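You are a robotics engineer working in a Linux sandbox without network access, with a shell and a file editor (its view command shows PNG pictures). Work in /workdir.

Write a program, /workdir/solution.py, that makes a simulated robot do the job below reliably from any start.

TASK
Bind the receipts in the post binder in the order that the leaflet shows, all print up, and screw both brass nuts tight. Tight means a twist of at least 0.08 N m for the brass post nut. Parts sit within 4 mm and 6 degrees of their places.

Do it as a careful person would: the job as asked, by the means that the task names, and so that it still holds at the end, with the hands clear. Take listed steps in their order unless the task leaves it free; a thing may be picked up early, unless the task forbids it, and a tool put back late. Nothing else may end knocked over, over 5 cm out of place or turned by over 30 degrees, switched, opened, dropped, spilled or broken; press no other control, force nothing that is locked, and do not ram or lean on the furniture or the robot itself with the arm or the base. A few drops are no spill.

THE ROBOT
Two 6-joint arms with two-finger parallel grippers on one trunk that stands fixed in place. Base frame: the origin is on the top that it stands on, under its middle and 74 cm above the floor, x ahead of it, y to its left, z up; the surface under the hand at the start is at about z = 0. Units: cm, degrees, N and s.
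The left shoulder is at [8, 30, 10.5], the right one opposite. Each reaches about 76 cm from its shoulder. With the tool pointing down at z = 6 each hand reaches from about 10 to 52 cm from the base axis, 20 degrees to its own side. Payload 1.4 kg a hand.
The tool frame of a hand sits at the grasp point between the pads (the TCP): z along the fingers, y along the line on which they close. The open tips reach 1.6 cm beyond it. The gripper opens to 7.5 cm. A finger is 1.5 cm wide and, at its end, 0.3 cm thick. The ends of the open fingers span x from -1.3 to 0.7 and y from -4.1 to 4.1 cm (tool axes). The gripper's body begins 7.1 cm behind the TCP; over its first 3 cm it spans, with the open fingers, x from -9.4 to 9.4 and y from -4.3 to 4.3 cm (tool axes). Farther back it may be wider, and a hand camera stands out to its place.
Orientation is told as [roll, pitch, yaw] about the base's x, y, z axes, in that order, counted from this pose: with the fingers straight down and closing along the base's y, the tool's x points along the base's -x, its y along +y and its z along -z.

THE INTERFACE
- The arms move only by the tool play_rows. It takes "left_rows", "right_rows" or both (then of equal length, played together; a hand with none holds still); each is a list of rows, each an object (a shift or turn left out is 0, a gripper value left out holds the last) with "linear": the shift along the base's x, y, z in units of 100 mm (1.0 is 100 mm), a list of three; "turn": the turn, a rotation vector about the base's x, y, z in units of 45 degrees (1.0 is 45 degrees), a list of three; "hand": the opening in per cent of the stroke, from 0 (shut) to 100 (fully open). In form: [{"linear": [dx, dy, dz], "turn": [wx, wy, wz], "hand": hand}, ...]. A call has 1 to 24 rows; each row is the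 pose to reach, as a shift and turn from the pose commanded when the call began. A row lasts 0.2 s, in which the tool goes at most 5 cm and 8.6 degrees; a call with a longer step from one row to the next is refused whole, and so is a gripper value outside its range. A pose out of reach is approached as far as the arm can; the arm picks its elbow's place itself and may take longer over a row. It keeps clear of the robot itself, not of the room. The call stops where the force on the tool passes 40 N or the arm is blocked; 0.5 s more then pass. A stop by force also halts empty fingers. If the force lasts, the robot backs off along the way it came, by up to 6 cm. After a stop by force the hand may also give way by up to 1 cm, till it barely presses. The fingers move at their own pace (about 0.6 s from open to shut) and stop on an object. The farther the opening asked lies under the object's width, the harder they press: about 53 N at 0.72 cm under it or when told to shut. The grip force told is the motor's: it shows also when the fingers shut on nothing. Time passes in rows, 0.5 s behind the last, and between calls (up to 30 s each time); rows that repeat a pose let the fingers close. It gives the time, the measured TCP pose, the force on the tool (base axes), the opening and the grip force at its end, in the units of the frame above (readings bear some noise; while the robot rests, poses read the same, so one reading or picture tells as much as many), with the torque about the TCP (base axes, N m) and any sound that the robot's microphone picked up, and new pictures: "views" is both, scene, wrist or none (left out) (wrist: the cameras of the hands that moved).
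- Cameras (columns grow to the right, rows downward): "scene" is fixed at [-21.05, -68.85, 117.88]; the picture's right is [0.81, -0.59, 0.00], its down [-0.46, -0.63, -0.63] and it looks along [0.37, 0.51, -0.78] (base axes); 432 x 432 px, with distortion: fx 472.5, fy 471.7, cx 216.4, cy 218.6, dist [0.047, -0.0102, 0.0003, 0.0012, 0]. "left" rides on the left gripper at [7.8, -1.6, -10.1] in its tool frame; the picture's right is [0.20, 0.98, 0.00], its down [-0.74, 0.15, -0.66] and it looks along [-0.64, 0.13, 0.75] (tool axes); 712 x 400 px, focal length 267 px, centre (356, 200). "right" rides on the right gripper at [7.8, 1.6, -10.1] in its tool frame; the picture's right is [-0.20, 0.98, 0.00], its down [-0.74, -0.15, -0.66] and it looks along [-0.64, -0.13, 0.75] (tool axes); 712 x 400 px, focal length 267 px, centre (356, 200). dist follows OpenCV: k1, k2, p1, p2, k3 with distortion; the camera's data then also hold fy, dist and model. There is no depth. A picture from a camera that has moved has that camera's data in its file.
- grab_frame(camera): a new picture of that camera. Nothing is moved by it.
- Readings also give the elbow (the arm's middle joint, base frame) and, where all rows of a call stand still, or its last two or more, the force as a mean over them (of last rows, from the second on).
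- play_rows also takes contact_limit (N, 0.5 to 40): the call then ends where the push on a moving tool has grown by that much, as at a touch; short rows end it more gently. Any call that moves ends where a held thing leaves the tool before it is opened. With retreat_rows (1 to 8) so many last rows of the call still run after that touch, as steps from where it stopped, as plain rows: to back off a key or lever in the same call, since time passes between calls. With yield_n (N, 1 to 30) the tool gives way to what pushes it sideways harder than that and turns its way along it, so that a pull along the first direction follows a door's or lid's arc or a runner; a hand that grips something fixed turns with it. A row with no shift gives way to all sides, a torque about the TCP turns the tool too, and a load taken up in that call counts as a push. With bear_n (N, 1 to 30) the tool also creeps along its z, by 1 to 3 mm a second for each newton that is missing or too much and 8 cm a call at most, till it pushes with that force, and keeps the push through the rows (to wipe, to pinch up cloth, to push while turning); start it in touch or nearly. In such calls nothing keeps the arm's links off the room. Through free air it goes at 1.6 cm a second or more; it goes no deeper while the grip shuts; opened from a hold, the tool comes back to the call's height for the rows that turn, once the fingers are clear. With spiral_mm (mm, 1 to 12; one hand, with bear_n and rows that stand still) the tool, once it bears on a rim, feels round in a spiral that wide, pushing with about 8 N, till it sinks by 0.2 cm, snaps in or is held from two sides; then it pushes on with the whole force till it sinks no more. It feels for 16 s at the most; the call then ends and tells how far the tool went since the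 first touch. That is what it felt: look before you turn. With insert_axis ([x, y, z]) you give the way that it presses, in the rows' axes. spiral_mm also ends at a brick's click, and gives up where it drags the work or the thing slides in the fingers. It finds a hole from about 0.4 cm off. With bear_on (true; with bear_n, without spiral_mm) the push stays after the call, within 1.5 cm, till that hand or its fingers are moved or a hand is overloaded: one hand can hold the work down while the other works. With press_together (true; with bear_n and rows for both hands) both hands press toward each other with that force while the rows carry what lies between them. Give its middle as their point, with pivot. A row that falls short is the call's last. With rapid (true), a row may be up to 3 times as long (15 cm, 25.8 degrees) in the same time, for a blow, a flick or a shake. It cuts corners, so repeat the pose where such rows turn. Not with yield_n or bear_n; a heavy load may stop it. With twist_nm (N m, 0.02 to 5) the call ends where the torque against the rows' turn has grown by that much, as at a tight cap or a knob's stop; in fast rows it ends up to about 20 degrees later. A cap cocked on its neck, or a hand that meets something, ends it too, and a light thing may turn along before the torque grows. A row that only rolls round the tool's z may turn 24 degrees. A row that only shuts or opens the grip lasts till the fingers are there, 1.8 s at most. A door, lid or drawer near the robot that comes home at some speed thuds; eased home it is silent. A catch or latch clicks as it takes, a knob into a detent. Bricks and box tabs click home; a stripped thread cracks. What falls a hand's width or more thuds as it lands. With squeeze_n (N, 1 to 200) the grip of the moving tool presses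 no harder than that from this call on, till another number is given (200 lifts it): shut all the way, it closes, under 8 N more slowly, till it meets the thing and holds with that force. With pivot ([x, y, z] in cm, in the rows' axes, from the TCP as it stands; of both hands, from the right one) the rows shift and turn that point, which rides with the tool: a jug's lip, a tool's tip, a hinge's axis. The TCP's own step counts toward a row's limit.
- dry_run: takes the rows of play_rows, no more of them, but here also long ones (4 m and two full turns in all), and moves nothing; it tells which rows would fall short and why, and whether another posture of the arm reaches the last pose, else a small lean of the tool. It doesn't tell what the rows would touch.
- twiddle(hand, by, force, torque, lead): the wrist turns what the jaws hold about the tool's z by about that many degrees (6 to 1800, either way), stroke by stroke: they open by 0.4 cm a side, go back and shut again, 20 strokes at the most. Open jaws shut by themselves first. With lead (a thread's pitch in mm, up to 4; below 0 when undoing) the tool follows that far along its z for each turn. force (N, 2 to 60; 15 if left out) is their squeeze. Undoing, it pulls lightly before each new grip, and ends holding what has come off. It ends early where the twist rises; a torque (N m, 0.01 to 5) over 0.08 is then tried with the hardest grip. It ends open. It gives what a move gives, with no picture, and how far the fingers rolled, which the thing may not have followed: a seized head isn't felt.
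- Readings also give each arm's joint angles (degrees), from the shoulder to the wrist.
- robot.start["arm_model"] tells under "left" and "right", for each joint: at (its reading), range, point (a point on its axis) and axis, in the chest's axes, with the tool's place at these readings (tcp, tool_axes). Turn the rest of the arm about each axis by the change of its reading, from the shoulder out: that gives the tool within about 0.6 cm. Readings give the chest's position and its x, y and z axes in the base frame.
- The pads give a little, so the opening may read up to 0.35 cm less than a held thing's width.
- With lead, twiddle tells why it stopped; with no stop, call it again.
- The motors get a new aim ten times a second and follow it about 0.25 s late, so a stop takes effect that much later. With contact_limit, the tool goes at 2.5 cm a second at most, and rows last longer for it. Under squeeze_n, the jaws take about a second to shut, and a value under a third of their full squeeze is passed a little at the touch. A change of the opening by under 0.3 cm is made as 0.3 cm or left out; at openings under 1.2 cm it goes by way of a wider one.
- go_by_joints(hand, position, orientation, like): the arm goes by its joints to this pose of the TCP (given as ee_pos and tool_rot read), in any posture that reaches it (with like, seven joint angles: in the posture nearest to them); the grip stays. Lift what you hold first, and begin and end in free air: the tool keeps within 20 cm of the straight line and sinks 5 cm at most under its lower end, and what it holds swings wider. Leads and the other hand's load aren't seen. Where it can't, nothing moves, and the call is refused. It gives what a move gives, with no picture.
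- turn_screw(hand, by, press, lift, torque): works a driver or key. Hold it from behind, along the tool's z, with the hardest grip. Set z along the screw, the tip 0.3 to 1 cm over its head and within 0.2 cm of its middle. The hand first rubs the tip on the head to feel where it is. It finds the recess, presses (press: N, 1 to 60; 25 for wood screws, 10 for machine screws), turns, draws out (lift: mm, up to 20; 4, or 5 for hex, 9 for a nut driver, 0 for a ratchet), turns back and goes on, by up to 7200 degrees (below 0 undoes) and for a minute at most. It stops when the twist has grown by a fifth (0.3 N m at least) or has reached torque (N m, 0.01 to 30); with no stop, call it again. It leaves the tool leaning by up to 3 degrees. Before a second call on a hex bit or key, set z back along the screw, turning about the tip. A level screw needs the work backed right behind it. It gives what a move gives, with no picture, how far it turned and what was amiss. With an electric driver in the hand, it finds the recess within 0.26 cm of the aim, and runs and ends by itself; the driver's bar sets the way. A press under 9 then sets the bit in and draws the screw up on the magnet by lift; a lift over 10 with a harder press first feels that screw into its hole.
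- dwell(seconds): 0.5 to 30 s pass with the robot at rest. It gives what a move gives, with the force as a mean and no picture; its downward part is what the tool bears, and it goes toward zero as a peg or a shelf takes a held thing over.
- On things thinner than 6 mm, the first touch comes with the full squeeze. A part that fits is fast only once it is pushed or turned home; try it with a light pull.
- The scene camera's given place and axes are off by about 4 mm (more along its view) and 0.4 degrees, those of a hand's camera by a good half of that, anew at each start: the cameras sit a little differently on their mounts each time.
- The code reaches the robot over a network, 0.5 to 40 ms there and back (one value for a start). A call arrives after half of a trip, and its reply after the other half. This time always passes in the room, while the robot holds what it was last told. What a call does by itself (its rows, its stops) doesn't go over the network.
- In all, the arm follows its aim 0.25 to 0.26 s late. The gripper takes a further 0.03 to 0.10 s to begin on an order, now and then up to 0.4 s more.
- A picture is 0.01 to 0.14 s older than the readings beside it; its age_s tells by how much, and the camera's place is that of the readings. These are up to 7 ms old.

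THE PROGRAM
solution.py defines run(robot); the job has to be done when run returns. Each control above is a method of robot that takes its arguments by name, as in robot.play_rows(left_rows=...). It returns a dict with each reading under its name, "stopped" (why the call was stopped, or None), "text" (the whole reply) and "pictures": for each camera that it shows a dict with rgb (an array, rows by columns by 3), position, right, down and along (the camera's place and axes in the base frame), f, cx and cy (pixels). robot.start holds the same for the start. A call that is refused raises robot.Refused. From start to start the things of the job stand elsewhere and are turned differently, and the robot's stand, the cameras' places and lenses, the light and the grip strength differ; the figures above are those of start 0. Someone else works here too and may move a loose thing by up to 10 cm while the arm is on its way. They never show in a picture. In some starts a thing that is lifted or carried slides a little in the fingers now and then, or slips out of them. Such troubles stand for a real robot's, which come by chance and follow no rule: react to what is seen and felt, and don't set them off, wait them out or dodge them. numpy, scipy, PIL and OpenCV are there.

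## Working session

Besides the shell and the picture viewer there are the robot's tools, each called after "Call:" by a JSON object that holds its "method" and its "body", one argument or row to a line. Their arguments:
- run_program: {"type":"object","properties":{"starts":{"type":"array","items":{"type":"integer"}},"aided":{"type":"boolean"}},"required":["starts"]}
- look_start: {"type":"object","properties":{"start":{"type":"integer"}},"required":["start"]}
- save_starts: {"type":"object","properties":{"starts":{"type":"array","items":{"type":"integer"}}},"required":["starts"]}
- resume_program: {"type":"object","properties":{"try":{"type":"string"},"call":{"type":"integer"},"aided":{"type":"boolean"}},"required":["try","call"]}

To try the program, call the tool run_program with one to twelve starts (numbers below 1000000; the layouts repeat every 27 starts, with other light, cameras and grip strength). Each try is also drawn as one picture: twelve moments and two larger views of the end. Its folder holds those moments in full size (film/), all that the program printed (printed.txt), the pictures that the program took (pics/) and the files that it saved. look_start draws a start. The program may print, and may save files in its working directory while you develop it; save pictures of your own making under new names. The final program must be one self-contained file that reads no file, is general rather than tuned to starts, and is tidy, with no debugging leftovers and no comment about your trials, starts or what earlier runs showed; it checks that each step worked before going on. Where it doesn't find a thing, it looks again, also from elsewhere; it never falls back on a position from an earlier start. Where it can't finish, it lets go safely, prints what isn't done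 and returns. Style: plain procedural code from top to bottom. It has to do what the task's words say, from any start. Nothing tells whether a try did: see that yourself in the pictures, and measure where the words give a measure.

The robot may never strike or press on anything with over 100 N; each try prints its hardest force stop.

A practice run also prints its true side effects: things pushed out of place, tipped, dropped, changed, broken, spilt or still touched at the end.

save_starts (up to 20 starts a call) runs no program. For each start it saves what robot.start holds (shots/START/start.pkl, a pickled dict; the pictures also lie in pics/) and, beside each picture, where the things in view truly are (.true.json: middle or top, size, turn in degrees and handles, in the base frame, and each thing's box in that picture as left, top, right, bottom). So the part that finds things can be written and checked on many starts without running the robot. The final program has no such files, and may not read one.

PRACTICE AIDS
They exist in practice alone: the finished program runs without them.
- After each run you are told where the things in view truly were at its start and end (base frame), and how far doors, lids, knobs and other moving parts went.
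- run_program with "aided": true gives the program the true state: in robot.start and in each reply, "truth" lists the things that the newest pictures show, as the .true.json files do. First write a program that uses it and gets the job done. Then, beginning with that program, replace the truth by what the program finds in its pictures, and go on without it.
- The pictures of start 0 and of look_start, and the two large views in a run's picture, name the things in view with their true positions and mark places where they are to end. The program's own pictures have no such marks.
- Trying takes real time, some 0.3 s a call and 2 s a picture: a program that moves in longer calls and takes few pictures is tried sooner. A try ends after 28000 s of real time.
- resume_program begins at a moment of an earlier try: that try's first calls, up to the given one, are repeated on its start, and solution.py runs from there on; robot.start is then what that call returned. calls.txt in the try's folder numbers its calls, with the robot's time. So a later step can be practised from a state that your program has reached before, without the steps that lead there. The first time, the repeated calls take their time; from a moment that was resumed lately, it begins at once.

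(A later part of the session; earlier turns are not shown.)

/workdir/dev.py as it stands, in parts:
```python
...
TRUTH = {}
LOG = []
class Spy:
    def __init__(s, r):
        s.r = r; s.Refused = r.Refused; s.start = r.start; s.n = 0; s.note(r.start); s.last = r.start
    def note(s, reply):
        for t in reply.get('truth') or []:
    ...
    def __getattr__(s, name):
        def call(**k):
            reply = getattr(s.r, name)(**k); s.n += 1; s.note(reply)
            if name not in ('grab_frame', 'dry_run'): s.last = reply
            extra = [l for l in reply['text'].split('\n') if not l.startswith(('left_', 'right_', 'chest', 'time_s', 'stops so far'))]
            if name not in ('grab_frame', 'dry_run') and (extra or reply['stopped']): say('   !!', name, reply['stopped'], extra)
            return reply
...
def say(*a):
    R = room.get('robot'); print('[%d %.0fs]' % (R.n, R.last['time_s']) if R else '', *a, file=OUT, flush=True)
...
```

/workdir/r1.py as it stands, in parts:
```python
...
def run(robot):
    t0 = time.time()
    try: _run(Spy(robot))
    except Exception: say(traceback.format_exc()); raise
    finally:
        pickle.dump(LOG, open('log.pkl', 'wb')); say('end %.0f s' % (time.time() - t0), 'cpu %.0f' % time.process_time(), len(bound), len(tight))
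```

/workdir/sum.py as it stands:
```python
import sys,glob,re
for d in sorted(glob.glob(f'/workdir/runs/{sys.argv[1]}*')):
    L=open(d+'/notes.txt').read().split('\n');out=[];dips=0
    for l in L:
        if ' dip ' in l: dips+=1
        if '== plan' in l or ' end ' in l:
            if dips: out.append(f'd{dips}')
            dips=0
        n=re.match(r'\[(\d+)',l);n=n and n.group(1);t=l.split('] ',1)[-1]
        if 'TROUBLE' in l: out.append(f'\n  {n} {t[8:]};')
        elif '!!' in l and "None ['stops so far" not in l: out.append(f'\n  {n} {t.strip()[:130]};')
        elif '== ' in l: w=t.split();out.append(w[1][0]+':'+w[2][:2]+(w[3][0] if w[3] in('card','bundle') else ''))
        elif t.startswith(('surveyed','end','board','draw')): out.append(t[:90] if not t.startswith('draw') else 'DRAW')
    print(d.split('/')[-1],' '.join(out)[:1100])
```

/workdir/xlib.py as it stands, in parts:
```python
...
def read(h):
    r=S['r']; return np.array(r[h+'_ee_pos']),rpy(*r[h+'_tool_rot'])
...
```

```bash
cd /workdir && for d in runs/029*; do tail -1 $d/notes.txt; ls -l --time-style=full-iso $d | awk '{print $7,$9}' | sort | sed -n '2p;$p'; ls $d/pics | wc -l; done; for d in runs/018*; do tail -1 $d/notes.txt; done; sed -i "s/'stops so far'))\]/'stops so far')) and 'joints allow' not in l]/" dev.py; sed -i "s/extra = \[l for l in reply\['text'\].split('\\\\n') if not/extra = [l for l in reply['text'].split('\\\\n') if not/" dev.py; grep -n "extra =" dev.py; for d in runs/029*; do grep -v 'joints allow' $d/notes.txt > $d/n2; grep 'joints allow' $d/notes.txt | grep -v 'None \["[a-z]* joints allow[^"]*"\]$' | head -3; mv $d/notes.txt $d/raw.txt; python3 - $d <<'E'
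import sys,re
d=sys.argv[1];out=[]
for l in open(d+'/raw.txt'):
    l=re.sub(r'"(left|right) joints allow[^"]*",? ?','',l)
    if 'None []' in l: continue
    out.append(l)
open(d+'/notes.txt','w').write(''.join(out))
E
done | cut -c1-200;  python3 sum.py 029 | cut -c1-200 | head -70
```

```text
[305 555s] end 586 s cpu 61 5 0
00:00:00.000000000 calls.txt
03:02:38.810441217 film
182
[2015 4112s] end 3582 s cpu 279 12 0
00:00:00.000000000 calls.txt
03:53:25.010304416 film
1356
[4206 7677s] end 18060 s cpu 178 14 0
00:00:00.000000000 calls.txt
07:55:26.689652264 film
1816
[752 1493s] end 1712 s cpu 83 11
[522 986s] end 1147 s cpu 64 11
[721 1422s] end 1478 s cpu 80 8
[175 321s] end 340 s cpu 26 0
[747 1381s] end 2013 s cpu 68 13
[626 1376s] end 1935 s cpu 97 2
[323 658s] end 688 s cpu 47 7
[810 1654s] end 1490 s cpu 105 8
24:            extra = [l for l in reply['text'].split('\n') if not l.startswith(('left_', 'right_', 'chest', 'time_s', 'stops so far')) and 'joints allow' not in l]
[187 409s]    !! play_rows None ["left hand out of reach, approached as far as the arm can: row 1 (row 1: the arm can't take that pose from this posture; short by 0.0 cm and 3.0 degrees)", "left joint
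[199 431s]    !! play_rows stopped in row 1 (left hand): the force on the tool passed its limit at 42 N (the readings are from after the stop); the commanded pose is now the measured one ["left joints
[666 1420s]    !! play_rows stopped in row 12 (left hand): the torque grew by the amount asked; the commanded pose is now the measured one ["left joints allow a turn about the tool's z of: [180.0, -60
029_start54 p:grc r:grb d2 p:grb d1 p:orc r:orb d1 p:orb d1 p:blc 
  183 blue bundle it is not where it was; 
  192 blue bundle it is not where it was; 
  201 blue bundle it is not where it was; 
  214 blue bundle it is not where it was; 
  222 blue bundle it is not where it was; 
  236 blue bundle it is not where it was; 
  244 blue bundle it is not where it was; 
  258 blue bundle it is not where it was; 
  266 blue bundle it is not where it was; 
  280 blue bundle it is not where it was; 
  288 blue bundle it is not where it was; 
  302 blue bundle it is not where it was; d2 end 586 s cpu 61 5 0
029_start59 p:grc d1 p:grb 
  73 green bundle the fingers missed it; p:grb d1 p:orc d2 p:orb d1 p:blc d1 p:blb 
  331 blue bundle it is not to be found; 
  428 blue bundle it is not to be found; 
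  524 blue bundle it is not to be found; 
  613 blue bundle it is not to be found; d8 p:rec 
  637 red card the binder is not to be seen; p:rec 
  658 red card the binder is not to be seen; p:rec 
  679 red card the binder is not to be seen; p:rec d1 p:reb 
  722 red bundle the binder is not to be seen; p:reb 
  743 red bundle the binder is not to be seen; p:reb 
  764 red bundle the binder is not to be seen; p:reb 
  785 red bundle the binder is not to be seen; p:reb 
  806 red bundle the binder is not to be seen; r:reb p:reb 
  841 red bundle the binder is not to be seen; p:reb 
  863 red bundle the binder is not to be seen; p:reb 
  885 red bundle the binder is not to be seen; p:reb 
  907 red bundle the binder is not to be seen; p:reb d1 p:yec 
  950 yellow card the binder is not to be seen; p:yec d1 p:yeb 
  994 yellow bundle the binder is not to be seen; p:yeb 
  1016 yellow bundle the binder is n
029_start61 p:grc d1 p:grb 
  92 green bundle another grip is needed; p:grb d1 p:orc d1 p:orb r:blc d1 p:blc 
  186 blue card the fingers missed it; 
  187 !! play_rows None ["left hand out of reach, approached as far as the arm can: row 1 (row 1: the arm can't take that pose from this; p:blc 
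  199 !! play_rows stopped in row 1 (left hand): the force on the tool passed its limit at 42 N (the readings are from after the stop); ; 
  203 blue card it is not to be seen in the fingers; p:blc 
  217 blue card it is not where it was; p:blc 
  265 blue card the fingers missed it; r:blc 
  275 blue card the fingers missed it; p:blc r:blb d1 p:blb d2 p:rec d1 p:reb d1 p:yec d1 p:yeb d1 p:co d3 p:st d1 p:fi 
  666 !! play_rows stopped in row 12 (left hand): the torque grew by the amount asked; the commanded pose is now the measured one ['stop; 
  684 !! play_rows stopped in row 5 (left hand): the torque grew by the amount asked; the commanded pose is now the measured one ['stopp; 
  698 !! play_rows stopped in row 6 (left hand): the torque grew by the amount asked; the commanded pose is now the measured o
```

```bash
cd /workdir && python3 - <<'E'
s=open('dev.py').read()
s=s.replace("""        def call(**k):
""","""        def call(**k):
            if time.time() - T0 > LIMIT: raise Enough()
""").replace("LOG = []\n","LOG = []\nT0 = time.time()\nLIMIT = 3000\nclass Enough(Exception): pass\n").replace("    except Exception: say","    except Enough: say('TROUBLE dev time limit')\n    except Exception: say")
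open('dev.py','w').write(s)
E
./nt 029_start61 590 790 200 200 | grep -v '!!' | cut -c1-190 | head -90
```

```text
[590] top first nut ag 0.77 seen 1.00 d [-0.01 0.01 -0.02] [-0.58 -0.17 -0. ] N[36.9, -3.7, 0.7] y48.0 t0 z[0.0, 1.3] N[34.1, 21.9, 8.3] y-25.0 t0 z[7.6, 8.9] T[32.3, 17.3] y-91.0 t0 z[0.0, 
[592] top first nut ag 0.74 seen 1.00 d [ 0. 0.01 -0.02] [-0.61 -0.04 0. ] N[36.9, -3.7, 0.7] y48.0 t0 z[0.0, 1.3] N[34.1, 21.9, 8.3] y-25.0 t0 z[7.6, 8.9] T[32.3, 17.3] y-91.0 t0 z[0.0, 8.3
[594] top first nut ag 0.79 seen 1.00 d [ 0.01 0.02 -0.01] [-0.58 -0.08 0. ] N[36.9, -3.7, 0.7] y48.0 t0 z[0.0, 1.3] N[34.1, 21.9, 8.3] y-25.0 t0 z[7.6, 8.9] T[32.3, 17.3] y-91.0 t0 z[0.0, 8
[597] stroke False 0 z 8.96 at 40 of 40 lag -2.1 F [3.8, -3.7, 0.4] T [-0.19, -0.21, 0.1] w 2.0 g 16.7 T[32.3, 17.3] y-91.0 t0 z[0.0, 8.3]
[602] top first nut ag 0.79 seen 1.00 d [-0. -0.01 -0.05] [-0.54 -0.09 0. ] N[36.9, -3.7, 0.7] y48.0 t0 z[0.0, 1.3] N[34.1, 21.9, 8.2] y110.0 t0 z[7.6, 8.9] T[32.3, 17.3] y-91.0 t0 z[0.0, 8.
[604] top first nut ag 0.79 seen 1.00 d [-0.01 0.02 -0.03] [-0.53 -0.21 0. ] N[36.9, -3.7, 0.7] y48.0 t0 z[0.0, 1.3] N[34.1, 21.9, 8.2] y110.0 t0 z[7.6, 8.9] T[32.3, 17.3] y-91.0 t0 z[0.0, 8
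[606] top first nut ag 0.83 seen 1.00 d [-0.01 -0.03 -0.01] [-0.61 -0.24 -0. ] N[36.9, -3.7, 0.7] y48.0 t0 z[0.0, 1.3] N[34.1, 21.9, 8.2] y110.0 t0 z[7.6, 8.9] T[32.3, 17.3] y-91.0 t0 z[0.0,
[608] top first nut ag 0.79 seen 1.00 d [-0. -0.02 0.05] [-0.48 -0.29 -0. ] N[36.9, -3.7, 0.7] y48.0 t0 z[0.0, 1.3] N[34.1, 21.9, 8.2] y110.0 t0 z[7.6, 8.9] T[32.3, 17.3] y-91.0 t0 z[0.0, 8.
[611] stroke False 0 z 8.93 at 40 of 40 lag -2.7 F [6.4, -2.8, 1.3] T [-0.12, -0.05, 0.08] w 2.0 g 17.2 T[32.3, 17.3] y-91.0 t0 z[0.0, 8.3]
[616] top first nut ag 0.83 seen 1.00 d [-0.01 0.05 -0.13] [-0.55 -0.26 -0. ] N[36.9, -3.7, 0.7] y48.0 t0 z[0.0, 1.3] N[34.1, 21.9, 8.2] y-115.0 t0 z[7.5, 8.8] T[32.3, 17.3] y-91.0 t0 z[0.0,
[618] top first nut ag 0.83 seen 1.00 d [ 0. -0.05 0.08] [-0.61 -0.23 -0. ] N[36.9, -3.7, 0.7] y48.0 t0 z[0.0, 1.3] N[34.1, 21.9, 8.2] y-115.0 t0 z[7.5, 8.8] T[32.3, 17.3] y-91.0 t0 z[0.0, 8
[620] top first nut ag 0.81 seen 1.00 d [ 0. 0.01 -0.03] [-0.53 -0.38 -0. ] N[36.9, -3.7, 0.7] y48.0 t0 z[0.0, 1.3] N[34.1, 21.9, 8.2] y-115.0 t0 z[7.5, 8.8] T[32.3, 17.3] y-91.0 t0 z[0.0, 8
[622] top first nut ag 0.81 seen 1.00 d [ 0. -0.01 -0. ] [-0.53 -0.38 -0. ] N[36.9, -3.7, 0.7] y48.0 t0 z[0.0, 1.3] N[34.1, 21.9, 8.2] y-115.0 t0 z[7.5, 8.8] T[32.3, 17.3] y-91.0 t0 z[0.0, 8
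[625] stroke False 0 z 8.85 at 40 of 40 lag -1.8 F [6.5, -3.2, 0.2] T [-0.09, -0.08, 0.11] w 2.03 g 16.4 T[32.3, 17.3] y-91.0 t0 z[0.0, 8.3]
[630] top first nut ag 0.79 seen 1.00 d [-0.01 0.01 -0.08] [-0.51 -0.31 -0. ] N[36.9, -3.7, 0.7] y48.0 t0 z[0.0, 1.3] N[34.1, 21.9, 8.1] y14.0 t0 z[7.5, 8.8] T[32.3, 17.3] y-91.0 t0 z[0.0, 8
[632] top first nut ag 0.87 seen 1.00 d [0. 0.01 0.01] [-0.56 -0.24 -0. ] N[36.9, -3.7, 0.7] y48.0 t0 z[0.0, 1.3] N[34.1, 21.9, 8.1] y14.0 t0 z[7.5, 8.8] T[32.3, 17.3] y-91.0 t0 z[0.0, 8.3]
[634] top first nut ag 0.85 seen 1.00 d [-0.02 0.02 -0.01] [-0.51 -0.27 0. ] N[36.9, -3.7, 0.7] y48.0 t0 z[0.0, 1.3] N[34.1, 21.9, 8.1] y14.0 t0 z[7.5, 8.8] T[32.3, 17.3] y-91.0 t0 z[0.0, 8.
[636] top first nut ag 0.81 seen 1.00 d [ 0.02 -0.01 0.02] [-0.51 -0.31 -0. ] N[36.9, -3.7, 0.7] y48.0 t0 z[0.0, 1.3] N[34.1, 21.9, 8.1] y14.0 t0 z[7.5, 8.8] T[32.3, 17.3] y-91.0 t0 z[0.0, 8
[639] stroke False 0 z 8.78 at 40 of 40 lag -2.6 F [6.5, -3.9, 0.7] T [-0.18, -0.16, 0.13] w 2.12 g 16.5 T[32.3, 17.3] y-91.0 t0 z[0.0, 8.3]
[644] top first nut ag 0.87 seen 1.00 d [ 0.01 -0.04 -0.03] [-0.45 -0.29 -0. ] N[36.9, -3.7, 0.7] y48.0 t0 z[0.0, 1.3] N[34.1, 21.8, 8.1] y136.0 t0 z[7.4, 8.7] T[32.3, 17.3] y-91.0 t0 z[0.0,
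[646] top first nut ag 0.81 seen 1.00 d [-0.01 -0.02 -0. ] [-0.57 -0.25 0. ] N[36.9, -3.7, 0.7] y48.0 t0 z[0.0, 1.3] N[34.1, 21.8, 8.1] y136.0 t0 z[7.4, 8.7] T[32.3, 17.3] y-91.0 t0 z[0.0, 8
[648] top first nut ag 0.81 seen 1.00 d [0.02 0.03 0. ] [-0.52 -0.36 -0. ] N[36.9, -3.7, 0.7] y48.0 t0 z[0.0, 1.3] N[34.1, 21.8, 8.1] y136.0 t0 z[7.4, 8.7] T[32.3, 17.3] y-91.0 t0 z[0.0, 8.3
[650] top first nut ag 0.85 seen 1.00 d [-0.03 -0.01 -0.01] [-0.49 -0.28 -0. ] N[36.9, -3.7, 0.7] y48.0 t0 z[0.0, 1.3] N[34.1, 21.8, 8.1] y136.0 t0 z[7.4, 8.7] T[32.3, 17.3] y-91.0 t0 z[0.0,
[653] stroke False 0 z 8.74 at 40 of 40 lag -2.5 F [5.2, -2.7, 1.7] T [-0.27, -0.13, 0.12] w 2.0 g 16.8 T[32.3, 17.2] y-91.0 t0 z[0.0, 8.3]
[658] top first nut ag 0.83 seen 1.00 d [ 0.01 -0.05 0.02] [-0.24 -0.48 -0. ] N[36.9, -3.7, 0.7] y48.0 t0 z[0.0, 1.3] N[34.1, 21.8, 8.0] y-110.0 t0 z[7.4, 8.7] T[32.3, 17.2] y-91.0 t0 z[0.0,
[660] top first nut ag 0.85 seen 1.00 d [ 0.02 0.02 -0.02] [-0.39 -0.39 -0. ] N[36.9, -3.7, 0.7] y48.0 t0 z[0.0, 1.3] N[34.1, 21.8, 8.0] y-110.0 t0 z[7.4, 8.7] T[32.3, 17.2] y-91.0 t0 z[0.0,
[662] top first nut ag 0.70 seen 1.00 d [-0.01 0. -0.03] [-0.42 -0.44 -0. ] N[36.9, -3.7, 0.7] y48.0 t0 z[0.0, 1.3] N[34.1, 21.8, 8.0] y-110.0 t0 z[7.4, 8.7] T[32.3, 17.2] y-91.0 t0 z[0.0, 8
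[664] top first nut ag 0.81 seen 1.00 d [-0. 0.05 -0.03] [-0.29 -0.38 -0. ] N[36.9, -3.7, 0.7] y48.0 t0 z[0.0, 1.3] N[34.1, 21.8, 8.0] y-110.0 t0 z[7.4, 8.7] T[32.3, 17.2] y-91.0 t0 z[0.0, 8
[666] stroke True 0 z 8.69 at 10 of 40 lag 0.0 F [5.4, 0.2, 1.7] T [-0.16, -0.1, -0.24] w 2.0 g 16.6 T[32.3, 17.2] y-91.0 t0 z[0.0, 8.3]
[670] top first nut ag 0.70 seen 1.00 d [ 0.03 -0.08 0.05] [-0.21 -0.38 -0. ] N[36.9, -3.7, 0.7] y48.0 t0 z[0.0, 1.3] N[34.1, 21.8, 8.0] y-161.0 t0 z[7.4, 8.7] T[32.3, 17.2] y-91.0 t0 z[0.0,
[672] top first nut ag 0.83 seen 1.00 d [-0.02 0.03 -0.04] [-0.42 -0.39 -0. ] N[36.9, -3.7, 0.7] y48.0 t0 z[0.0, 1.3] N[34.1, 21.8, 8.0] y-161.0 t0 z[7.4, 8.7] T[32.3, 17.2] y-91.0 t0 z[0.0,
[674] top first nut ag 0.72 seen 1.00 d [-0.01 0.04 -0.07] [-0.42 -0.28 0. ] N[36.9, -3.7, 0.7] y48.0 t0 z[0.0, 1.3] N[34.1, 21.8, 8.0] y-161.0 t0 z[7.4, 8.7] T[32.3, 17.2] y-91.0 t0 z[0.0, 
[676] stroke False 0 z 8.63 at 3 of 40 lag -4.4 F [-7.3, 1.0, -3.7] T [0.04, -0.12, 0.24] w 2.0 g 16.1 T[32.3, 17.2] y-91.0 t0 z[0.0, 8.3]
[680] top first nut ag 0.77 seen 1.00 d [ 0.01 -0.03 0.02] [-0.42 -0.22 0. ] N[36.9, -3.7, 0.7] y48.0 t0 z[0.0, 1.3] N[34.1, 21.8, 8.0] y-161.0 t0 z[7.4, 8.7] T[32.3, 17.2] y-91.0 t0 z[0.0, 
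[682] top first nut ag 0.72 seen 1.00 d [-0.04 0.02 -0.03] [-0.43 -0.22 0. ] N[36.9, -3.7, 0.7] y48.0 t0 z[0.0, 1.3] N[34.1, 21.8, 8.0] y-161.0 t0 z[7.4, 8.7] T[32.3, 17.2] y-91.0 t0 z[0.0, 
[684] stroke True 0 z 8.61 at 4 of 40 lag 0.0 F [2.9, 0.1, 1.1] T [0.03, -0.1, -0.22] w 2.0 g 16.7 T[32.3, 17.2] y-91.0 t0 z[0.0, 8.3]
[688] top first nut ag 0.83 seen 1.00 d [ 0.02 -0.02 0.05] [-0.51 -0.25 0. ] N[36.9, -3.7, 0.7] y48.0 t0 z[0.0, 1.3] N[34.1, 21.8, 8.0] y-167.0 t0 z[7.4, 8.7] T[32.3, 17.2] y-91.0 t0 z[0.0, 
[690] top first nut ag 0.83 seen 1.00 d [ 0.04 -0.03 0.01] [-0.52 -0.2 -0. ] N[36.9, -3.7, 0.7] y48.0 t0 z[0.0, 1.3] N[34.1, 21.8, 8.0] y-167.0 t0 z[7.4, 8.7] T[32.3, 17.2] y-91.0 t0 z[0.0, 
[692] stroke False 0 z 8.67 at 3 of 40 lag -2.7 F [-7.3, 1.5, -4.0] T [-0.06, 0.06, 0.05] w 2.02 g 15.9 T[32.3, 17.2] y-91.0 t0 z[0.0, 8.3]
[696] top first nut ag 0.72 seen 1.00 d [-0.01 0.04 -0.04] [-0.54 -0.15 0. ] N[36.9, -3.7, 0.7] y48.0 t0 z[0.0, 1.3] N[34.1, 21.8, 8.0] y-167.0 t0 z[7.4, 8.7] T[32.3, 17.2] y-91.0 t0 z[0.0, 
[698] stroke True 0 z 8.63 at 4 of 40 lag 0.0 F [2.9, 0.5, 1.9] T [0.0, -0.11, -0.17] w 2.0 g 16.2 T[32.3, 17.2] y-91.0 t0 z[0.0, 8.3]
[702] top first nut ag 0.79 seen 1.00 d [ 0.04 -0.01 0.01] [-0.47 -0.21 0. ] N[36.9, -3.7, 0.7] y48.0 t0 z[0.0, 1.3] N[34.1, 21.8, 8.0] y-167.0 t0 z[7.4, 8.7] T[32.3, 17.2] y-91.0 t0 z[0.0, 
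[704] stroke False 0 z 8.64 at 3 of 40 lag -2.4 F [-8.6, 0.9, -4.3] T [-0.1, -0.1, 0.06] w 2.0 g 16.5 T[32.3, 17.2] y-91.0 t0 z[0.0, 8.3]
[708] top first nut ag 0.79 seen 1.00 d [-0.04 0. 0.02] [-0.47 -0.23 -0. ] N[36.9, -3.7, 0.7] y48.0 t0 z[0.0, 1.3] N[34.1, 21.8, 8.0] y-167.0 t0 z[7.4, 8.7] T[32.3, 17.2] y-91.0 t0 z[0.0, 8.
[710] stroke True 0 z 8.66 at 4 of 40 lag 0.0 F [4.7, 1.0, 3.1] T [-0.11, -0.11, -0.07] w 2.0 g 16.7 T[32.3, 17.2] y-91.0 t0 z[0.0, 8.3]
[714] top first nut ag 0.74 seen 1.00 d [ 0.03 -0.03 -0.01] [-0.44 -0.16 -0. ] N[36.9, -3.7, 0.7] y48.0 t0 z[0.0, 1.3] N[34.1, 21.8, 8.0] y-167.0 t0 z[7.4, 8.7] T[32.3, 17.2] y-91.0 t0 z[0.0
[716] top first nut ag 0.74 seen 1.00 d [0.02 0.03 0.03] [-0.43 -0.21 0. ] N[36.9, -3.7, 0.7] y48.0 t0 z[0.0, 1.3] N[34.1, 21.8, 8.0] y-167.0 t0 z[7.4, 8.7] T[32.3, 17.2] y-91.0 t0 z[0.0, 8.
[718] stroke False 0 z 8.68 at 3 of 40 lag -4.0 F [-6.2, 0.7, -3.9] T [-0.02, 0.15, 0.08] w 2.02 g 17.1 T[32.3, 17.2] y-91.0 t0 z[0.0, 8.3]
[722] top first nut ag 0.81 seen 1.00 d [-0.04 -0. -0.04] [-0.52 -0.27 0. ] N[36.9, -3.7, 0.7] y48.0 t0 z[0.0, 1.3] N[34.1, 21.8, 8.0] y-167.0 t0 z[7.4, 8.7] T[32.3, 17.2] y-91.0 t0 z[0.0, 8
[724] stroke True 0 z 8.65 at 4 of 40 lag 0.0 F [3.9, -0.4, 1.5] T [0.01, -0.14, -0.12] w 2.02 g 17.5 T[32.3, 17.2] y-91.0 t0 z[0.0, 8.3]
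[728] top first nut ag 0.74 seen 1.00 d [ 0.03 -0.02 0.02] [-0.56 -0.22 0. ] N[36.9, -3.7, 0.7] y48.0 t0 z[0.0, 1.3] N[34.1, 21.8, 8.0] y-167.0 t0 z[7.4, 8.7] T[32.3, 17.2] y-91.0 t0 z[0.0, 
[730] top first nut ag 0.79 seen 1.00 d [ 0.02 -0.03 0.03] [-0.49 -0.17 0. ] N[36.9, -3.7, 0.7] y48.0 t0 z[0.0, 1.3] N[34.1, 21.8, 8.0] y-167.0 t0 z[7.4, 8.7] T[32.3, 17.2] y-91.0 t0 z[0.0, 
[732] stroke False 0 z 8.70 at 3 of 40 lag -3.1 F [-4.6, 0.3, -4.1] T [-0.05, 0.14, 0.07] w 2.02 g 16.7 T[32.3, 17.2] y-91.0 t0 z[0.0, 8.3]
[736] top first nut ag 0.77 seen 1.00 d [-0.02 0. -0.01] [-0.5 -0.25 0. ] N[36.9, -3.7, 0.7] y48.0 t0 z[0.0, 1.3] N[34.1, 21.8, 8.0] y-167.0 t0 z[7.4, 8.7] T[32.3, 17.2] y-91.0 t0 z[0.0, 8.3
[738] stroke True 0 z 8.69 at 4 of 40 lag 0.0 F [3.4, -0.1, 1.7] T [-0.07, -0.11, -0.22] w 2.0 g 16.4 T[32.3, 17.2] y-91.0 t0 z[0.0, 8.3]
[742] top first nut ag 0.66 seen 1.00 d [-0. 0. 0.] [-0.45 -0.34 -0. ] N[36.9, -3.7, 0.7] y48.0 t0 z[0.0, 1.3] N[34.1, 21.8, 8.0] y-167.0 t0 z[7.4, 8.7] T[32.3, 17.2] y-91.0 t0 z[0.0, 8.3]
[744] stroke False 0 z 8.70 at 3 of 40 lag -2.9 F [-7.7, 0.0, -5.5] T [-0.12, -0.06, 0.07] w 2.02 g 15.9 T[32.3, 17.2] y-91.0 t0 z[0.0, 8.3]
[748] top first nut ag 0.72 seen 1.00 d [-0. 0.01 -0.06] [-0.52 -0.24 0. ] N[36.9, -3.7, 0.7] y48.0 t0 z[0.0, 1.3] N[34.1, 21.8, 8.0] y-167.0 t0 z[7.4, 8.7] T[32.3, 17.2] y-91.0 t0 z[0.0, 8.
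[750] stroke True 0 z 8.64 at 4 of 40 lag 0.0 F [2.7, 0.3, 1.1] T [-0.11, -0.07, -0.2] w 2.0 g 16.9 T[32.3, 17.2] y-91.0 t0 z[0.0, 8.3]
[754] top first nut ag 0.77 seen 1.00 d [-0.01 0.02 -0.01] [-0.52 -0.11 0. ] N[36.9, -3.7, 0.7] y48.0 t0 z[0.0, 1.3] N[34.1, 21.8, 8.0] y-167.0 t0 z[7.4, 8.7] T[32.3, 17.2] y-91.0 t0 z[0.0, 
[756] stroke False 0 z 8.63 at 3 of 40 lag -2.7 F [-7.0, 0.9, -3.6] T [-0.06, 0.13, 0.08] w 2.02 g 16.1 T[32.3, 17.2] y-91.0 t0 z[0.0, 8.3]
[760] top first nut ag 0.79 seen 1.00 d [ 0. -0.02 0.02] [-0.49 -0.25 0. ] N[36.9, -3.7, 0.7] y48.0 t0 z[0.0, 1.3] N[34.1, 21.8, 8.0] y-167.0 t0 z[7.4, 8.7] T[32.3, 17.2] y-91.0 t0 z[0.0, 8.
[762] stroke True 0 z 8.66 at 4 of 40 lag 0.0 F [4.9, 0.2, 1.5] T [-0.05, -0.08, -0.19] w 2.0 g 16.7 T[32.3, 17.2] y-91.0 t0 z[0.0, 8.3]
[768] stud [-1.5 0. ] 0.57
[768] top cover ag 1.00 seen 0.67 d [ 0.12 0.01 -0. ] [ 0.33 0.05 -0.62] T[32.4, 17.8] y-91.0 t0 z[6.1, 6.6] T[32.3, 17.2] y-91.0 t0 z[0.0, 8.3]
[768] studs [-1.57 -0.05] [ 0.08 -0. 0.01 -0. ]
[768] top strip ag 0.56 seen 0.98 d [-0.04 0.17 -0. ] [-0.13 0.53 -0.03] T[34.0, 17.8] y-91.0 t0 z[6.6, 7.1] T[32.3, 17.2] y-91.0 t0 z[0.0, 8.3]
[768] top first nut ag 0.79 seen 1.00 d [-0.05 0.11 7.78] [-0.23 -0.04 0. ] N[36.9, -3.7, 0.7] y48.0 t0 z[0.0, 1.3] N[34.1, 21.8, 8.0] y-167.0 t0 z[7.4, 8.7] T[32.3, 17.2] y-91.0 t0 z[0.0, 8
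[771] top first nut ag 0.83 seen 1.00 d [ 0.01 -0.01 -0.44] [-0.36 -0.51 0. ] N[36.9, -3.7, 0.7] y48.0 t0 z[0.0, 1.3] N[34.1, 21.8, 8.0] y-167.0 t0 z[7.4, 8.7] T[32.3, 17.2] y-91.0 t0 z[0.0,
[773] top first nut ag 0.77 seen 1.00 d [-0. 0.06 -0.05] [-0.56 -0.22 -0. ] N[36.9, -3.7, 0.7] y48.0 t0 z[0.0, 1.3] N[34.1, 21.8, 8.0] y-167.0 t0 z[7.4, 8.7] T[32.3, 17.2] y-91.0 t0 z[0.0, 8
[775] stroke True 0 z 8.67 at 4 of 40 lag 0.0 F [4.6, 0.2, 2.2] T [-0.02, -0.1, -0.2] w 2.0 g 16.3 T[32.3, 17.2] y-91.0 t0 z[0.0, 8.3]
[779] top first nut ag 0.77 seen 1.00 d [ 0. -0.03 -0.04] [-0.52 -0.22 -0. ] N[36.9, -3.7, 0.7] y48.0 t0 z[0.0, 1.3] N[34.1, 21.8, 8.0] y-167.0 t0 z[7.4, 8.7] T[32.3, 17.2] y-91.0 t0 z[0.0, 
[781] stroke False 0 z 8.62 at 3 of 40 lag -3.6 F [-5.9, 0.5, -3.0] T [0.03, -0.03, 0.09] w 2.02 g 16.2 T[32.3, 17.2] y-91.0 t0 z[0.0, 8.3]
[785] top first nut ag 0.74 seen 1.00 d [ 0. 0.05 -0.01] [-0.45 -0.18 0. ] N[36.9, -3.7, 0.7] y48.0 t0 z[0.0, 1.3] N[34.1, 21.8, 8.0] y-167.0 t0 z[7.4, 8.7] T[32.3, 17.2] y-91.0 t0 z[0.0, 8.
[787] stroke True 0 z 8.61 at 4 of 40 lag 0.0 F [1.8, 0.2, 0.3] T [0.04, -0.11, -0.15] w 2.0 g 17.6 T[32.3, 17.2] y-91.0 t0 z[0.0, 8.3]
```

```bash
cd /workdir && grep -E 'stroke|TROUBLE|==' runs/029_start61/notes.txt | awk '{n=substr($1,2)+0; if(n>790) print}' | python3 -c "
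import sys,re
last=None;k=0
for l in sys.stdin:
    m=re.search(r'T\[([^]]*)\] y(\S+)',l)
    key=m.group(0) if m else l
    k+=1
    if key!=last: print(k,re.sub(r' +',' ',l)[:150].rstrip())
    last=key
" | head -50
```

```text
1 [793 1638s] stroke False 0 z 8.63 at 3 of 40 lag -2.7 F [-5.0, 1.4, -5.0] T [-0.1, 0.15, 0.11] w 2.02 g 17.8 T[32.3, 17.2] y-91.0 t0 z[0.0, 8.3]
7 [835 1707s] stroke False 0 z 8.65 at 3 of 40 lag -3.4 F [-5.6, -0.1, -3.6] T [-0.01, 0.12, 0.15] w 2.02 g 16.3 T[32.3, 17.1] y-91.0 t0 z[0.0, 8.3]
12 [865 1758s] stroke True 0 z 8.64 at 4 of 40 lag 0.0 F [6.8, -0.6, 3.0] T [-0.04, -0.11, -0.14] w 2.0 g 16.3 T[32.4, 17.1] y-92.0 t0 z[0.0, 8.3]
20 [917 1846s] stroke True 0 z 8.62 at 5 of 40 lag 0.0 F [6.0, 0.3, 2.6] T [-0.06, -0.14, -0.2] w 2.0 g 16.9 T[32.5, 17.0] y-93.0 t0 z[0.0, 8.3]
30 [994 1980s] stroke True 0 z 8.68 at 5 of 40 lag 0.0 F [4.9, 0.2, 2.5] T [-0.08, -0.14, -0.16] w 2.0 g 17.0 T[32.5, 17.0] y-94.0 t0 z[0.0, 8.3]
32 [1010 2006s] stroke True 0 z 8.66 at 5 of 40 lag 0.0 F [5.9, -0.4, 2.7] T [-0.08, -0.14, -0.17] w 2.0 g 16.6 T[32.6, 17.0] y-94.0 t0 z[0.0, 8.3]
33 [1020 2022s] stroke False 0 z 8.62 at 3 of 40 lag -3.1 F [-6.2, 0.4, -5.6] T [-0.02, 0.0, 0.13] w 2.03 g 17.3 T[32.6, 16.9] y-94.0 t0 z[0.0, 8.3]
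46 [1117 2191s] stroke True 0 z 8.66 at 5 of 40 lag 0.0 F [6.2, -0.1, 3.0] T [-0.06, -0.1, -0.04] w 2.0 g 16.9 T[32.6, 16.9] y-95.0 t0 z[0.0, 8.3]
49 [1137 2225s] stroke False 0 z 8.71 at 3 of 40 lag -3.5 F [-5.4, 0.4, -3.6] T [-0.08, 0.18, 0.12] w 2.05 g 16.3 T[32.6, 16.8] y-95.0 t0 z[0.0, 8.3]
56 [1185 2307s] stroke True 0 z 8.69 at 5 of 40 lag 0.0 F [5.8, -0.9, 3.1] T [-0.12, -0.06, -0.06] w 2.0 g 17.4 T[32.7, 16.8] y-95.0 t0 z[0.0, 8.3]
58 [1197 2328s] stroke True 0 z 8.63 at 5 of 40 lag 0.0 F [3.6, 0.5, 1.6] T [-0.07, -0.16, -0.15] w 2.0 g 16.6 T[32.7, 16.8] y-96.0 t0 z[0.0, 8.3]
64 [1235 2394s] stroke True 0 z 8.62 at 5 of 40 lag 0.0 F [3.0, -0.9, 1.2] T [-0.03, -0.08, -0.08] w 2.0 g 15.5 T[32.7, 16.7] y-96.0 t0 z[0.0, 8.3]
68 [1261 2438s] stroke True 0 z 8.60 at 5 of 40 lag 0.0 F [6.4, -0.9, 3.5] T [-0.1, -0.13, -0.05] w 2.0 g 17.2 T[32.8, 16.7] y-97.0 t0 z[0.0, 8.3]
79 [1342 2580s] stroke False 0 z 8.59 at 3 of 40 lag -4.4 F [-6.8, 0.3, -3.7] T [-0.08, 0.16, 0.17] w 2.09 g 16.6 T[32.8, 16.6] y-97.0 t0 z[0.0, 8.3]
80 [1348 2591s] stroke True 0 z 8.61 at 6 of 40 lag 0.0 F [5.6, -0.6, 2.6] T [-0.05, -0.16, -0.04] w 2.0 g 16.6 T[32.8, 16.6] y-98.0 t0 z[0.0, 8.3]
88 [1404 2682s] stroke True 0 z 8.60 at 6 of 40 lag 0.0 F [6.0, -0.7, 2.9] T [-0.1, -0.14, -0.07] w 2.02 g 16.7 T[32.9, 16.6] y-98.0 t0 z[0.0, 8.3]
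96 [1463 2787s] stroke True 0 z 8.60 at 5 of 39 lag 0.0 F [6.4, -0.1, 3.0] T [-0.08, -0.11, -0.2] w 2.0 g 16.9 T[32.9, 16.6] y-99.0 t0 z[0.0, 8.3]
97 [1469 2797s] stroke False 0 z 8.63 at 3 of 39 lag -3.3 F [-5.3, 0.3, -2.0] T [-0.04, 0.11, 0.13] w 2.03 g 16.3 T[32.9, 16.5] y-99.0 t0 z[0.0, 8.3]
100 [1489 2831s] stroke True 0 z 8.68 at 5 of 39 lag 0.0 F [7.3, -0.3, 3.9] T [-0.09, -0.17, -0.12] w 2.0 g 16.8 T[33.0, 16.5] y-99.0 t0 z[0.0, 8.3]
106 [1529 2898s] stroke True 0 z 8.69 at 5 of 39 lag 0.0 F [5.0, 0.0, 2.2] T [-0.09, -0.14, -0.12] w 2.0 g 16.6 T[33.0, 16.5] y-100.0 t0 z[0.0, 8.3]
110 [1555 2943s] stroke True 0 z 8.68 at 5 of 39 lag 0.0 F [6.1, -0.7, 2.5] T [-0.13, -0.11, -0.12] w 2.0 g 16.2 T[33.0, 16.4] y-100.0 t0 z[0.0, 8.3]
122 [1646 3101s] stroke True 0 z 8.60 at 5 of 39 lag 0.0 F [5.3, 0.7, 2.6] T [-0.12, -0.1, -0.15] w 2.0 g 15.8 T[33.1, 16.4] y-100.0 t0 z[0.0, 8.3]
123 [1652 3111s] stroke False 0 z 8.60 at 3 of 39 lag -3.4 F [-5.7, 1.6, -3.1] T [-0.1, 0.17, 0.13] w 2.05 g 16.0 T[33.1, 16.4] y-101.0 t0 z[0.0, 8.3]
125 [1664 3132s] stroke False 0 z 8.60 at 3 of 39 lag -3.7 F [-7.1, 1.2, -3.6] T [0.04, 0.08, 0.13] w 2.05 g 16.8 T[33.1, 16.3] y-101.0 t0 z[0.0, 8.3]
138 [1744 3270s] stroke True 0 z 8.63 at 5 of 39 lag 0.0 F [4.6, -0.3, 0.9] T [-0.01, -0.16, -0.1] w 2.0 g 15.8 T[33.1, 16.3] y-102.0 t0 z[0.0, 8.3]
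142 [1777 3332s] stroke True 0 z 8.73 at 5 of 39 lag 0.0 F [3.7, 0.0, 2.8] T [-0.11, -0.09, -0.09] w 2.0 g 15.8 T[33.2, 16.2] y-102.0 t0 z[0.0, 8.3]
143 [1783 3342s] stroke False 0 z 8.65 at 3 of 39 lag -3.8 F [-5.0, 0.2, -2.5] T [0.01, 0.14, 0.1] w 2.07 g 16.6 T[33.1, 16.2] y-102.0 t0 z[0.0, 8.3]
144 [1789 3353s] stroke True 0 z 8.60 at 5 of 39 lag 0.0 F [6.7, -1.0, 3.4] T [-0.13, -0.11, -0.03] w 2.02 g 16.5 T[33.2, 16.2] y-102.0 t0 z[0.0, 8.3]
160 [1911 3552s] stroke True 0 z 8.60 at 5 of 39 lag 0.0 F [5.2, 0.6, 2.2] T [-0.09, -0.09, -0.13] w 2.0 g 15.4 T[33.2, 16.2] y-103.0 t0 z[0.0, 8.3]
162 [1923 3573s] stroke True 0 z 8.51 at 5 of 39 lag 0.0 F [6.2, -0.7, 3.5] T [-0.16, -0.12, -0.06] w 2.0 g 15.9 T[33.2, 16.1] y-103.0 t0 z[0.0, 8.3]
180 [2048 3792s] stroke True 0 z 8.59 at 6 of 39 lag 0.0 F [6.9, -0.6, 3.0] T [-0.19, -0.16, -0.03] w 2.0 g 16.3 T[33.2, 16.1] y-104.0 t0 z[0.0, 8.3]
183 [2070 3828s] stroke False 0 z 8.54 at 3 of 39 lag -4.1 F [-7.2, 1.0, -3.7] T [0.0, 0.11, 0.15] w 2.09 g 15.6 T[33.2, 16.0] y-104.0 t0 z[0.0, 8.3]
186 [2090 3862s] stroke True 0 z 8.52 at 6 of 39 lag 0.0 F [5.1, -1.2, 2.7] T [-0.09, -0.13, -0.04] w 2.0 g 16.4 T[33.3, 16.0] y-104.0 t0 z[0.0, 8.3]
208 [2241 4117s] stroke True 0 z 8.49 at 1 of 39 lag 0.0 F [6.0, -0.3, 3.9] T [-0.04, -0.11, -0.21] w 2.12 g 17.2 T[33.3, 16.0] y-105.0 t0 z[0.0, 8.3]
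213 [2275 4172s] stroke False 0 z 8.56 at 3 of 39 lag -3.8 F [-7.1, 0.7, -5.0] T [-0.06, 0.14, 0.14] w 2.09 g 16.3 T[33.3, 15.9] y-105.0 t0 z[0.0, 8.3]
214 [2278 4176s] == plan second nut left straight lean 0 along -0 [4. 1.7 8.45] [ 0. 0. -20.] from [37.71 -1.97 1.3 ] [ 0. 0. -0.]
215 [2321 4275s] stroke False 0 z 9.10 at 39 of 39 lag -3.7 F [5.3, -4.6, 2.4] T [-0.15, 0.07, 0.12] w 2.11 g 16.4 T[33.3, 15.9] y-105.0 t0 z[0.0, 8.3]
219 [2355 4392s] stroke False 0 z 8.91 at 39 of 39 lag -4.3 F [3.6, -5.2, 2.4] T [-0.28, -0.09, 0.12] w 2.0 g 16.4 T[33.4, 15.9] y-104.0 t0 z[0.0, 8.3]
229 [2424 4584s] stroke False 0 z 8.61 at 3 of 39 lag -2.9 F [-5.6, 2.1, -3.4] T [0.04, -0.02, 0.09] w 2.05 g 16.5 T[33.4, 15.9] y-105.0 t0 z[0.0, 8.3]
232 [2442 4616s] stroke True 0 z 8.65 at 5 of 39 lag 0.0 F [5.2, -1.6, 2.7] T [-0.18, -0.13, -0.18] w 2.0 g 16.0 T[33.4, 15.8] y-105.0 t0 z[0.0, 8.3]
259 [2629 4944s] stroke True 0 z 8.64 at 5 of 39 lag 0.0 F [6.5, -2.4, 2.7] T [-0.08, -0.14, -0.15] w 2.0 g 17.4 T[33.4, 15.7] y-105.0 t0 z[0.0, 8.3]
266 [2680 5042s] stroke False 0 z 8.63 at 3 of 39 lag -3.4 F [-5.6, 1.8, -3.3] T [0.0, 0.15, 0.11] w 2.05 g 16.4 T[33.3, 15.7] y-105.0 t0 z[0.0, 8.3]
284 [2792 5235s] stroke False 0 z 8.64 at 3 of 39 lag -5.1 F [-7.7, 3.7, -3.8] T [-0.08, -0.02, 0.17] w 2.09 g 15.6 T[33.3, 15.6] y-105.0 t0 z[0.0, 8.3]
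287 [2823 5298s] stroke True 0 z 8.59 at 5 of 39 lag 0.0 F [6.1, -4.1, 2.9] T [-0.08, -0.09, -0.07] w 2.0 g 15.9 T[33.3, 15.6] y-106.0 t0 z[0.0, 8.3]
316 [3024 5649s] stroke False 0 z 8.62 at 3 of 39 lag -3.6 F [-7.8, 3.4, -4.7] T [-0.16, -0.09, 0.14] w 2.07 g 16.7 T[33.3, 15.5] y-106.0 t0 z[0.0, 8.3]
346 [3235 6018s] stroke False 0 z 8.65 at 3 of 39 lag -3.5 F [-6.3, 1.6, -2.4] T [0.06, 0.09, 0.12] w 2.07 g 15.9 T[33.3, 15.5] y-107.0 t0 z[0.0, 8.3]
349 [3259 6058s] stroke True 0 z 8.65 at 5 of 39 lag 0.0 F [5.8, -2.4, 3.3] T [-0.15, -0.11, -0.08] w 2.0 g 16.9 T[33.3, 15.4] y-107.0 t0 z[0.0, 8.3]
381 [3488 6453s] stroke True 0 z 8.64 at 5 of 40 lag 0.0 F [5.5, -2.1, 2.8] T [-0.1, -0.18, -0.17] w 2.0 g 15.9 T[33.3, 15.3] y-107.0 t0 z[0.0, 8.3]
407 [3690 6805s] stroke True 0 z 8.63 at 5 of 40 lag 0.0 F [3.2, -0.6, 2.0] T [-0.14, -0.13, -0.18] w 2.0 g 16.5 T[33.3, 15.3] y-108.0 t0 z[0.0, 8.3]
411 [3716 6849s] stroke True 0 z 8.67 at 6 of 40 lag 0.0 F [5.1, -2.5, 3.5] T [-0.12, -0.15, -0.12] w 2.0 g 16.6 T[33.3, 15.2] y-108.0 t0 z[0.0, 8.3]
```

```bash
cd /workdir && ./nt 029_start59 55 76 30 190; echo; ./nt 029_start59 195 250 60 190
```

```text
[56] dip [0.06 0.02] exp [ 0.07 -0.01] gap 0.45 sunk 1.03 
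[57] press green card 1.2 2.24
[58] held green card ag 0.87 seen 0.78 d [ 0. 0. -0.03] [ 0.31 -0.37 -0.06] T[32.4, 27.4] y-90.0 t5 z[5.4, 6.2] 
[59] lowered [-0.21 0.03 0.21] F [2.1, 0.6, 6.0] T [-0.11, 0.05, -0.1] w 5.51 g 50.0
[62] stud [1.5 0.75] 0.49
[62] stud [1.75 0.75] 0.42
[62] top green card ag 0.96 seen 0.84 d [-0.19 -0.15 0.27] [ 0.48 -0.59 0.45] T[32.4, 27.4] y-90.0 t0 z[0.7, 0.9] T[32.5, 27.4] y-90.0 t0 z[0.0, 8.3]
[62] studs [ 0.97 -0.71 1.35 0.49] [-0.04 0.05 0.06 0.39]
[62] == plan green bundle left flip lean -20 along -0 [-0. -0. 1.1] [-0. 0. 0.] from [46.99 -2.35 0.9 ] [ -0. -0. -110.15]
[66] stud [-0.5 -1.25] 0.66
[66] stud [ 0. -2.] 0.5
[66] top green card ag 0.94 seen 1.00 d [ 0.15 -0.17 0.09] [ 0.14 -0.05 -0.55] T[32.4, 27.4] y-90.0 t0 z[0.7, 0.9] T[32.5, 27.4] y-90.0 t0 z[0.0, 8.3]
[66] studs [-0.51 -1.22 -0.02 -1.95] [ 0.08 0.03 0.01 -0.18]
[69] close green bundle [0.19 0.15 0.03] [ 0. 0. -0.44] T[48.3, -2.1] y-109.0 t0 z[0.0, 0.9]
[73] gripped [ 0.08 -0.01 0.47] F [-4.9, 2.8, 1.1] T [-0.02, 0.07, -0.05] w 0.0 g 38.2
[73] TROUBLE green bundle the fingers missed it
[75] == plan green bundle left flip lean -20 along -0 [-0. -0. 1.1] [-0. -0. 0.] from [47.06 -2.58 0.93] [ -0. -0. -110.58]

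[195] held blue bundle ag 0.97 seen 0.89 d [-0. -0. 0.01] [ 0.05 -0.36 0.02] T[32.4, 28.1] y-90.0 t4 z[9.6, 11.1] 
[197] dip [0.04 0.05] exp [0.07 0. ] gap 0.55 sunk 0.23 
[199] held blue bundle ag 0.97 seen 0.89 d [-0. 0. -0.] [-0.01 -0.4 0.04] T[32.4, 28.2] y-90.0 t4 z[9.7, 11.2] 
[201] dip [ 0.09 -0.11] exp [0.07 0. ] gap 0.57 sunk 0.19 
[203] held blue bundle ag 0.98 seen 0.88 d [-0. 0. 0.] [-0.14 -0.17 0.03] T[32.5, 28.0] y-90.0 t4 z[9.9, 11.2] 
[205] dip [0.08 0.11] exp [0.07 0. ] gap 0.55 sunk 0.22 
[207] held blue bundle ag 1.00 seen 0.88 d [ 0. 0. -0.] [-0.01 -0.29 0.04] T[32.5, 28.2] y-90.0 t3 z[9.7, 11.0] 
[209] dip [0.31 0.09] exp [0.07 0. ] gap 0.59 sunk 0.24 
[211] held blue bundle ag 0.99 seen 0.88 d [-0. 0. 0.] [-0.16 -0.16 0.02] T[32.7, 28.2] y-90.0 t3 z[9.8, 11.2] 
[213] dip [-0.17 -0.06] exp [0.07 0. ] gap 0.49 sunk 1.00 
[214] press blue bundle 1.2 2.2
[215] held blue bundle ag 0.59 seen 0.88 d [0.01 0.05 0.46] [-0.24 3.93 -0.64] T[31.9, 28.2] y-90.0 t5 z[5.9, 7.6] 
[216] lowered [-0.31 0.31 1.16] F [3.8, -1.4, 7.8] T [-0.42, 0.11, -0.02] w 5.51 g 50.0
[219] stud [0. 1.] 0.21
[219] stud [-1.5 3. ] 0.25
[219] top blue bundle ag 1.00 seen 0.98 d [-0.29 -0.33 -0.15] [-0.45 -0.49 0.07] T[32.1, 28.4] y-90.0 t0 z[3.1, 4.0] T[33.5, 26.7] y-90.0 t0 z[0.0, 8.3]
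[222] stud [0.75 0. ] 0.2
[222] stud [-1. -1.5] 0.21
[222] top blue bundle ag 1.00 seen 0.89 d [-0.28 -0.21 -0.24] [-0.2 -0.31 0.02] T[32.1, 28.4] y-90.0 t0 z[3.1, 4.0] T[33.5, 26.7] y-90.0 t0 z[0.0, 8.3]
[224] stud [0.25 0.25] 0.32
[224] stud [-1. -1.5] 0.12
[224] top blue bundle ag 1.00 seen 1.00 d [-0.38 -0.42 -0.14] [-0.77 -0.51 0.43] T[32.1, 28.4] y-90.0 t0 z[3.1, 4.0] T[33.5, 26.7] y-90.0 t0 z[0.0, 8.3]
[227] stud [-1. 1.] 0.18
[227] stud [ 0.5 -2. ] 0.2
[227] top blue bundle ag 0.98 seen 0.97 d [ 0.11 0.13 -0. ] [ 0.36 -0.25 -0.41] T[32.1, 28.4] y-90.0 t0 z[3.1, 4.0] T[33.5, 26.7] y-90.0 t0 z[0.0, 8.3]
[229] stud [-0.75 -0.25] 0.23
[229] stud [-1. -1.75] 0.12
[229] top blue bundle ag 1.00 seen 1.00 d [-0.51 -0.28 0. ] [-0.36 -0.33 0.42] T[32.1, 28.4] y-90.0 t0 z[3.1, 4.0] T[33.5, 26.7] y-90.0 t0 z[0.0, 8.3]
[232] stud [-1. 0.75] 0.17
[232] stud [ 0. -2.] 0.2
[232] top blue bundle ag 0.98 seen 0.97 d [0.13 0.19 0.01] [ 0.47 0.06 -0.32] T[32.1, 28.4] y-90.0 t0 z[3.1, 4.0] T[33.5, 26.7] y-90.0 t0 z[0.0, 8.3]
[234] stud [-0.5 2. ] 0.28
[234] stud [-1. -2.] 0.09
[234] top blue bundle ag 1.00 seen 1.00 d [-0.61 -0.19 0. ] [-0.22 -0.16 0.51] T[32.1, 28.4] y-90.0 t0 z[3.1, 4.0] T[33.5, 26.7] y-90.0 t0 z[0.0, 8.3]
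[237] stud [-0.75 -1. ] 0.15
[237] stud [-0.5 -2.5] 0.18
[237] top blue bundle ag 0.98 seen 0.98 d [0.21 0.13 0. ] [ 0.33 0.05 -0.47] T[32.1, 28.4] y-90.0 t0 z[3.1, 4.0] T[33.5, 26.7] y-90.0 t0 z[0.0, 8.3]
[244] stud [0.5 0.25] 0.19
[244] stud [-1. -1.5] 0.22
[244] top blue bundle ag 0.99 seen 0.91 d [-0.25 -0.23 -0.24] [-0.19 -0.33 -0.01] T[32.1, 28.4] y-90.0 t0 z[3.1, 4.0] T[33.5, 26.7] y-90.0 t0 z[0.0, 8.3]
[246] stud [0. 0.5] 0.3
[246] stud [-1. -1.5] 0.15
[246] top blue bundle ag 1.00 seen 1.00 d [-0.32 -0.42 -0.16] [-0.78 -0.6 0.43] T[32.1, 28.4] y-90.0 t0 z[3.1, 4.0] T[33.5, 26.7] y-90.0 t0 z[0.0, 8.3]
[249] stud [-0.25 -0.75] 0.18
[249] stud [-0.75 -2. ] 0.19
[249] top blue bundle ag 0.99 seen 0.95 d [0.06 0.16 0.01] [ 0.38 -0.18 -0.41] T[32.1, 28.4] y-90.0 t0 z[3.1, 4.0] T[33.5, 26.7] y-90.0 t0 z[0.0, 8.3]
```

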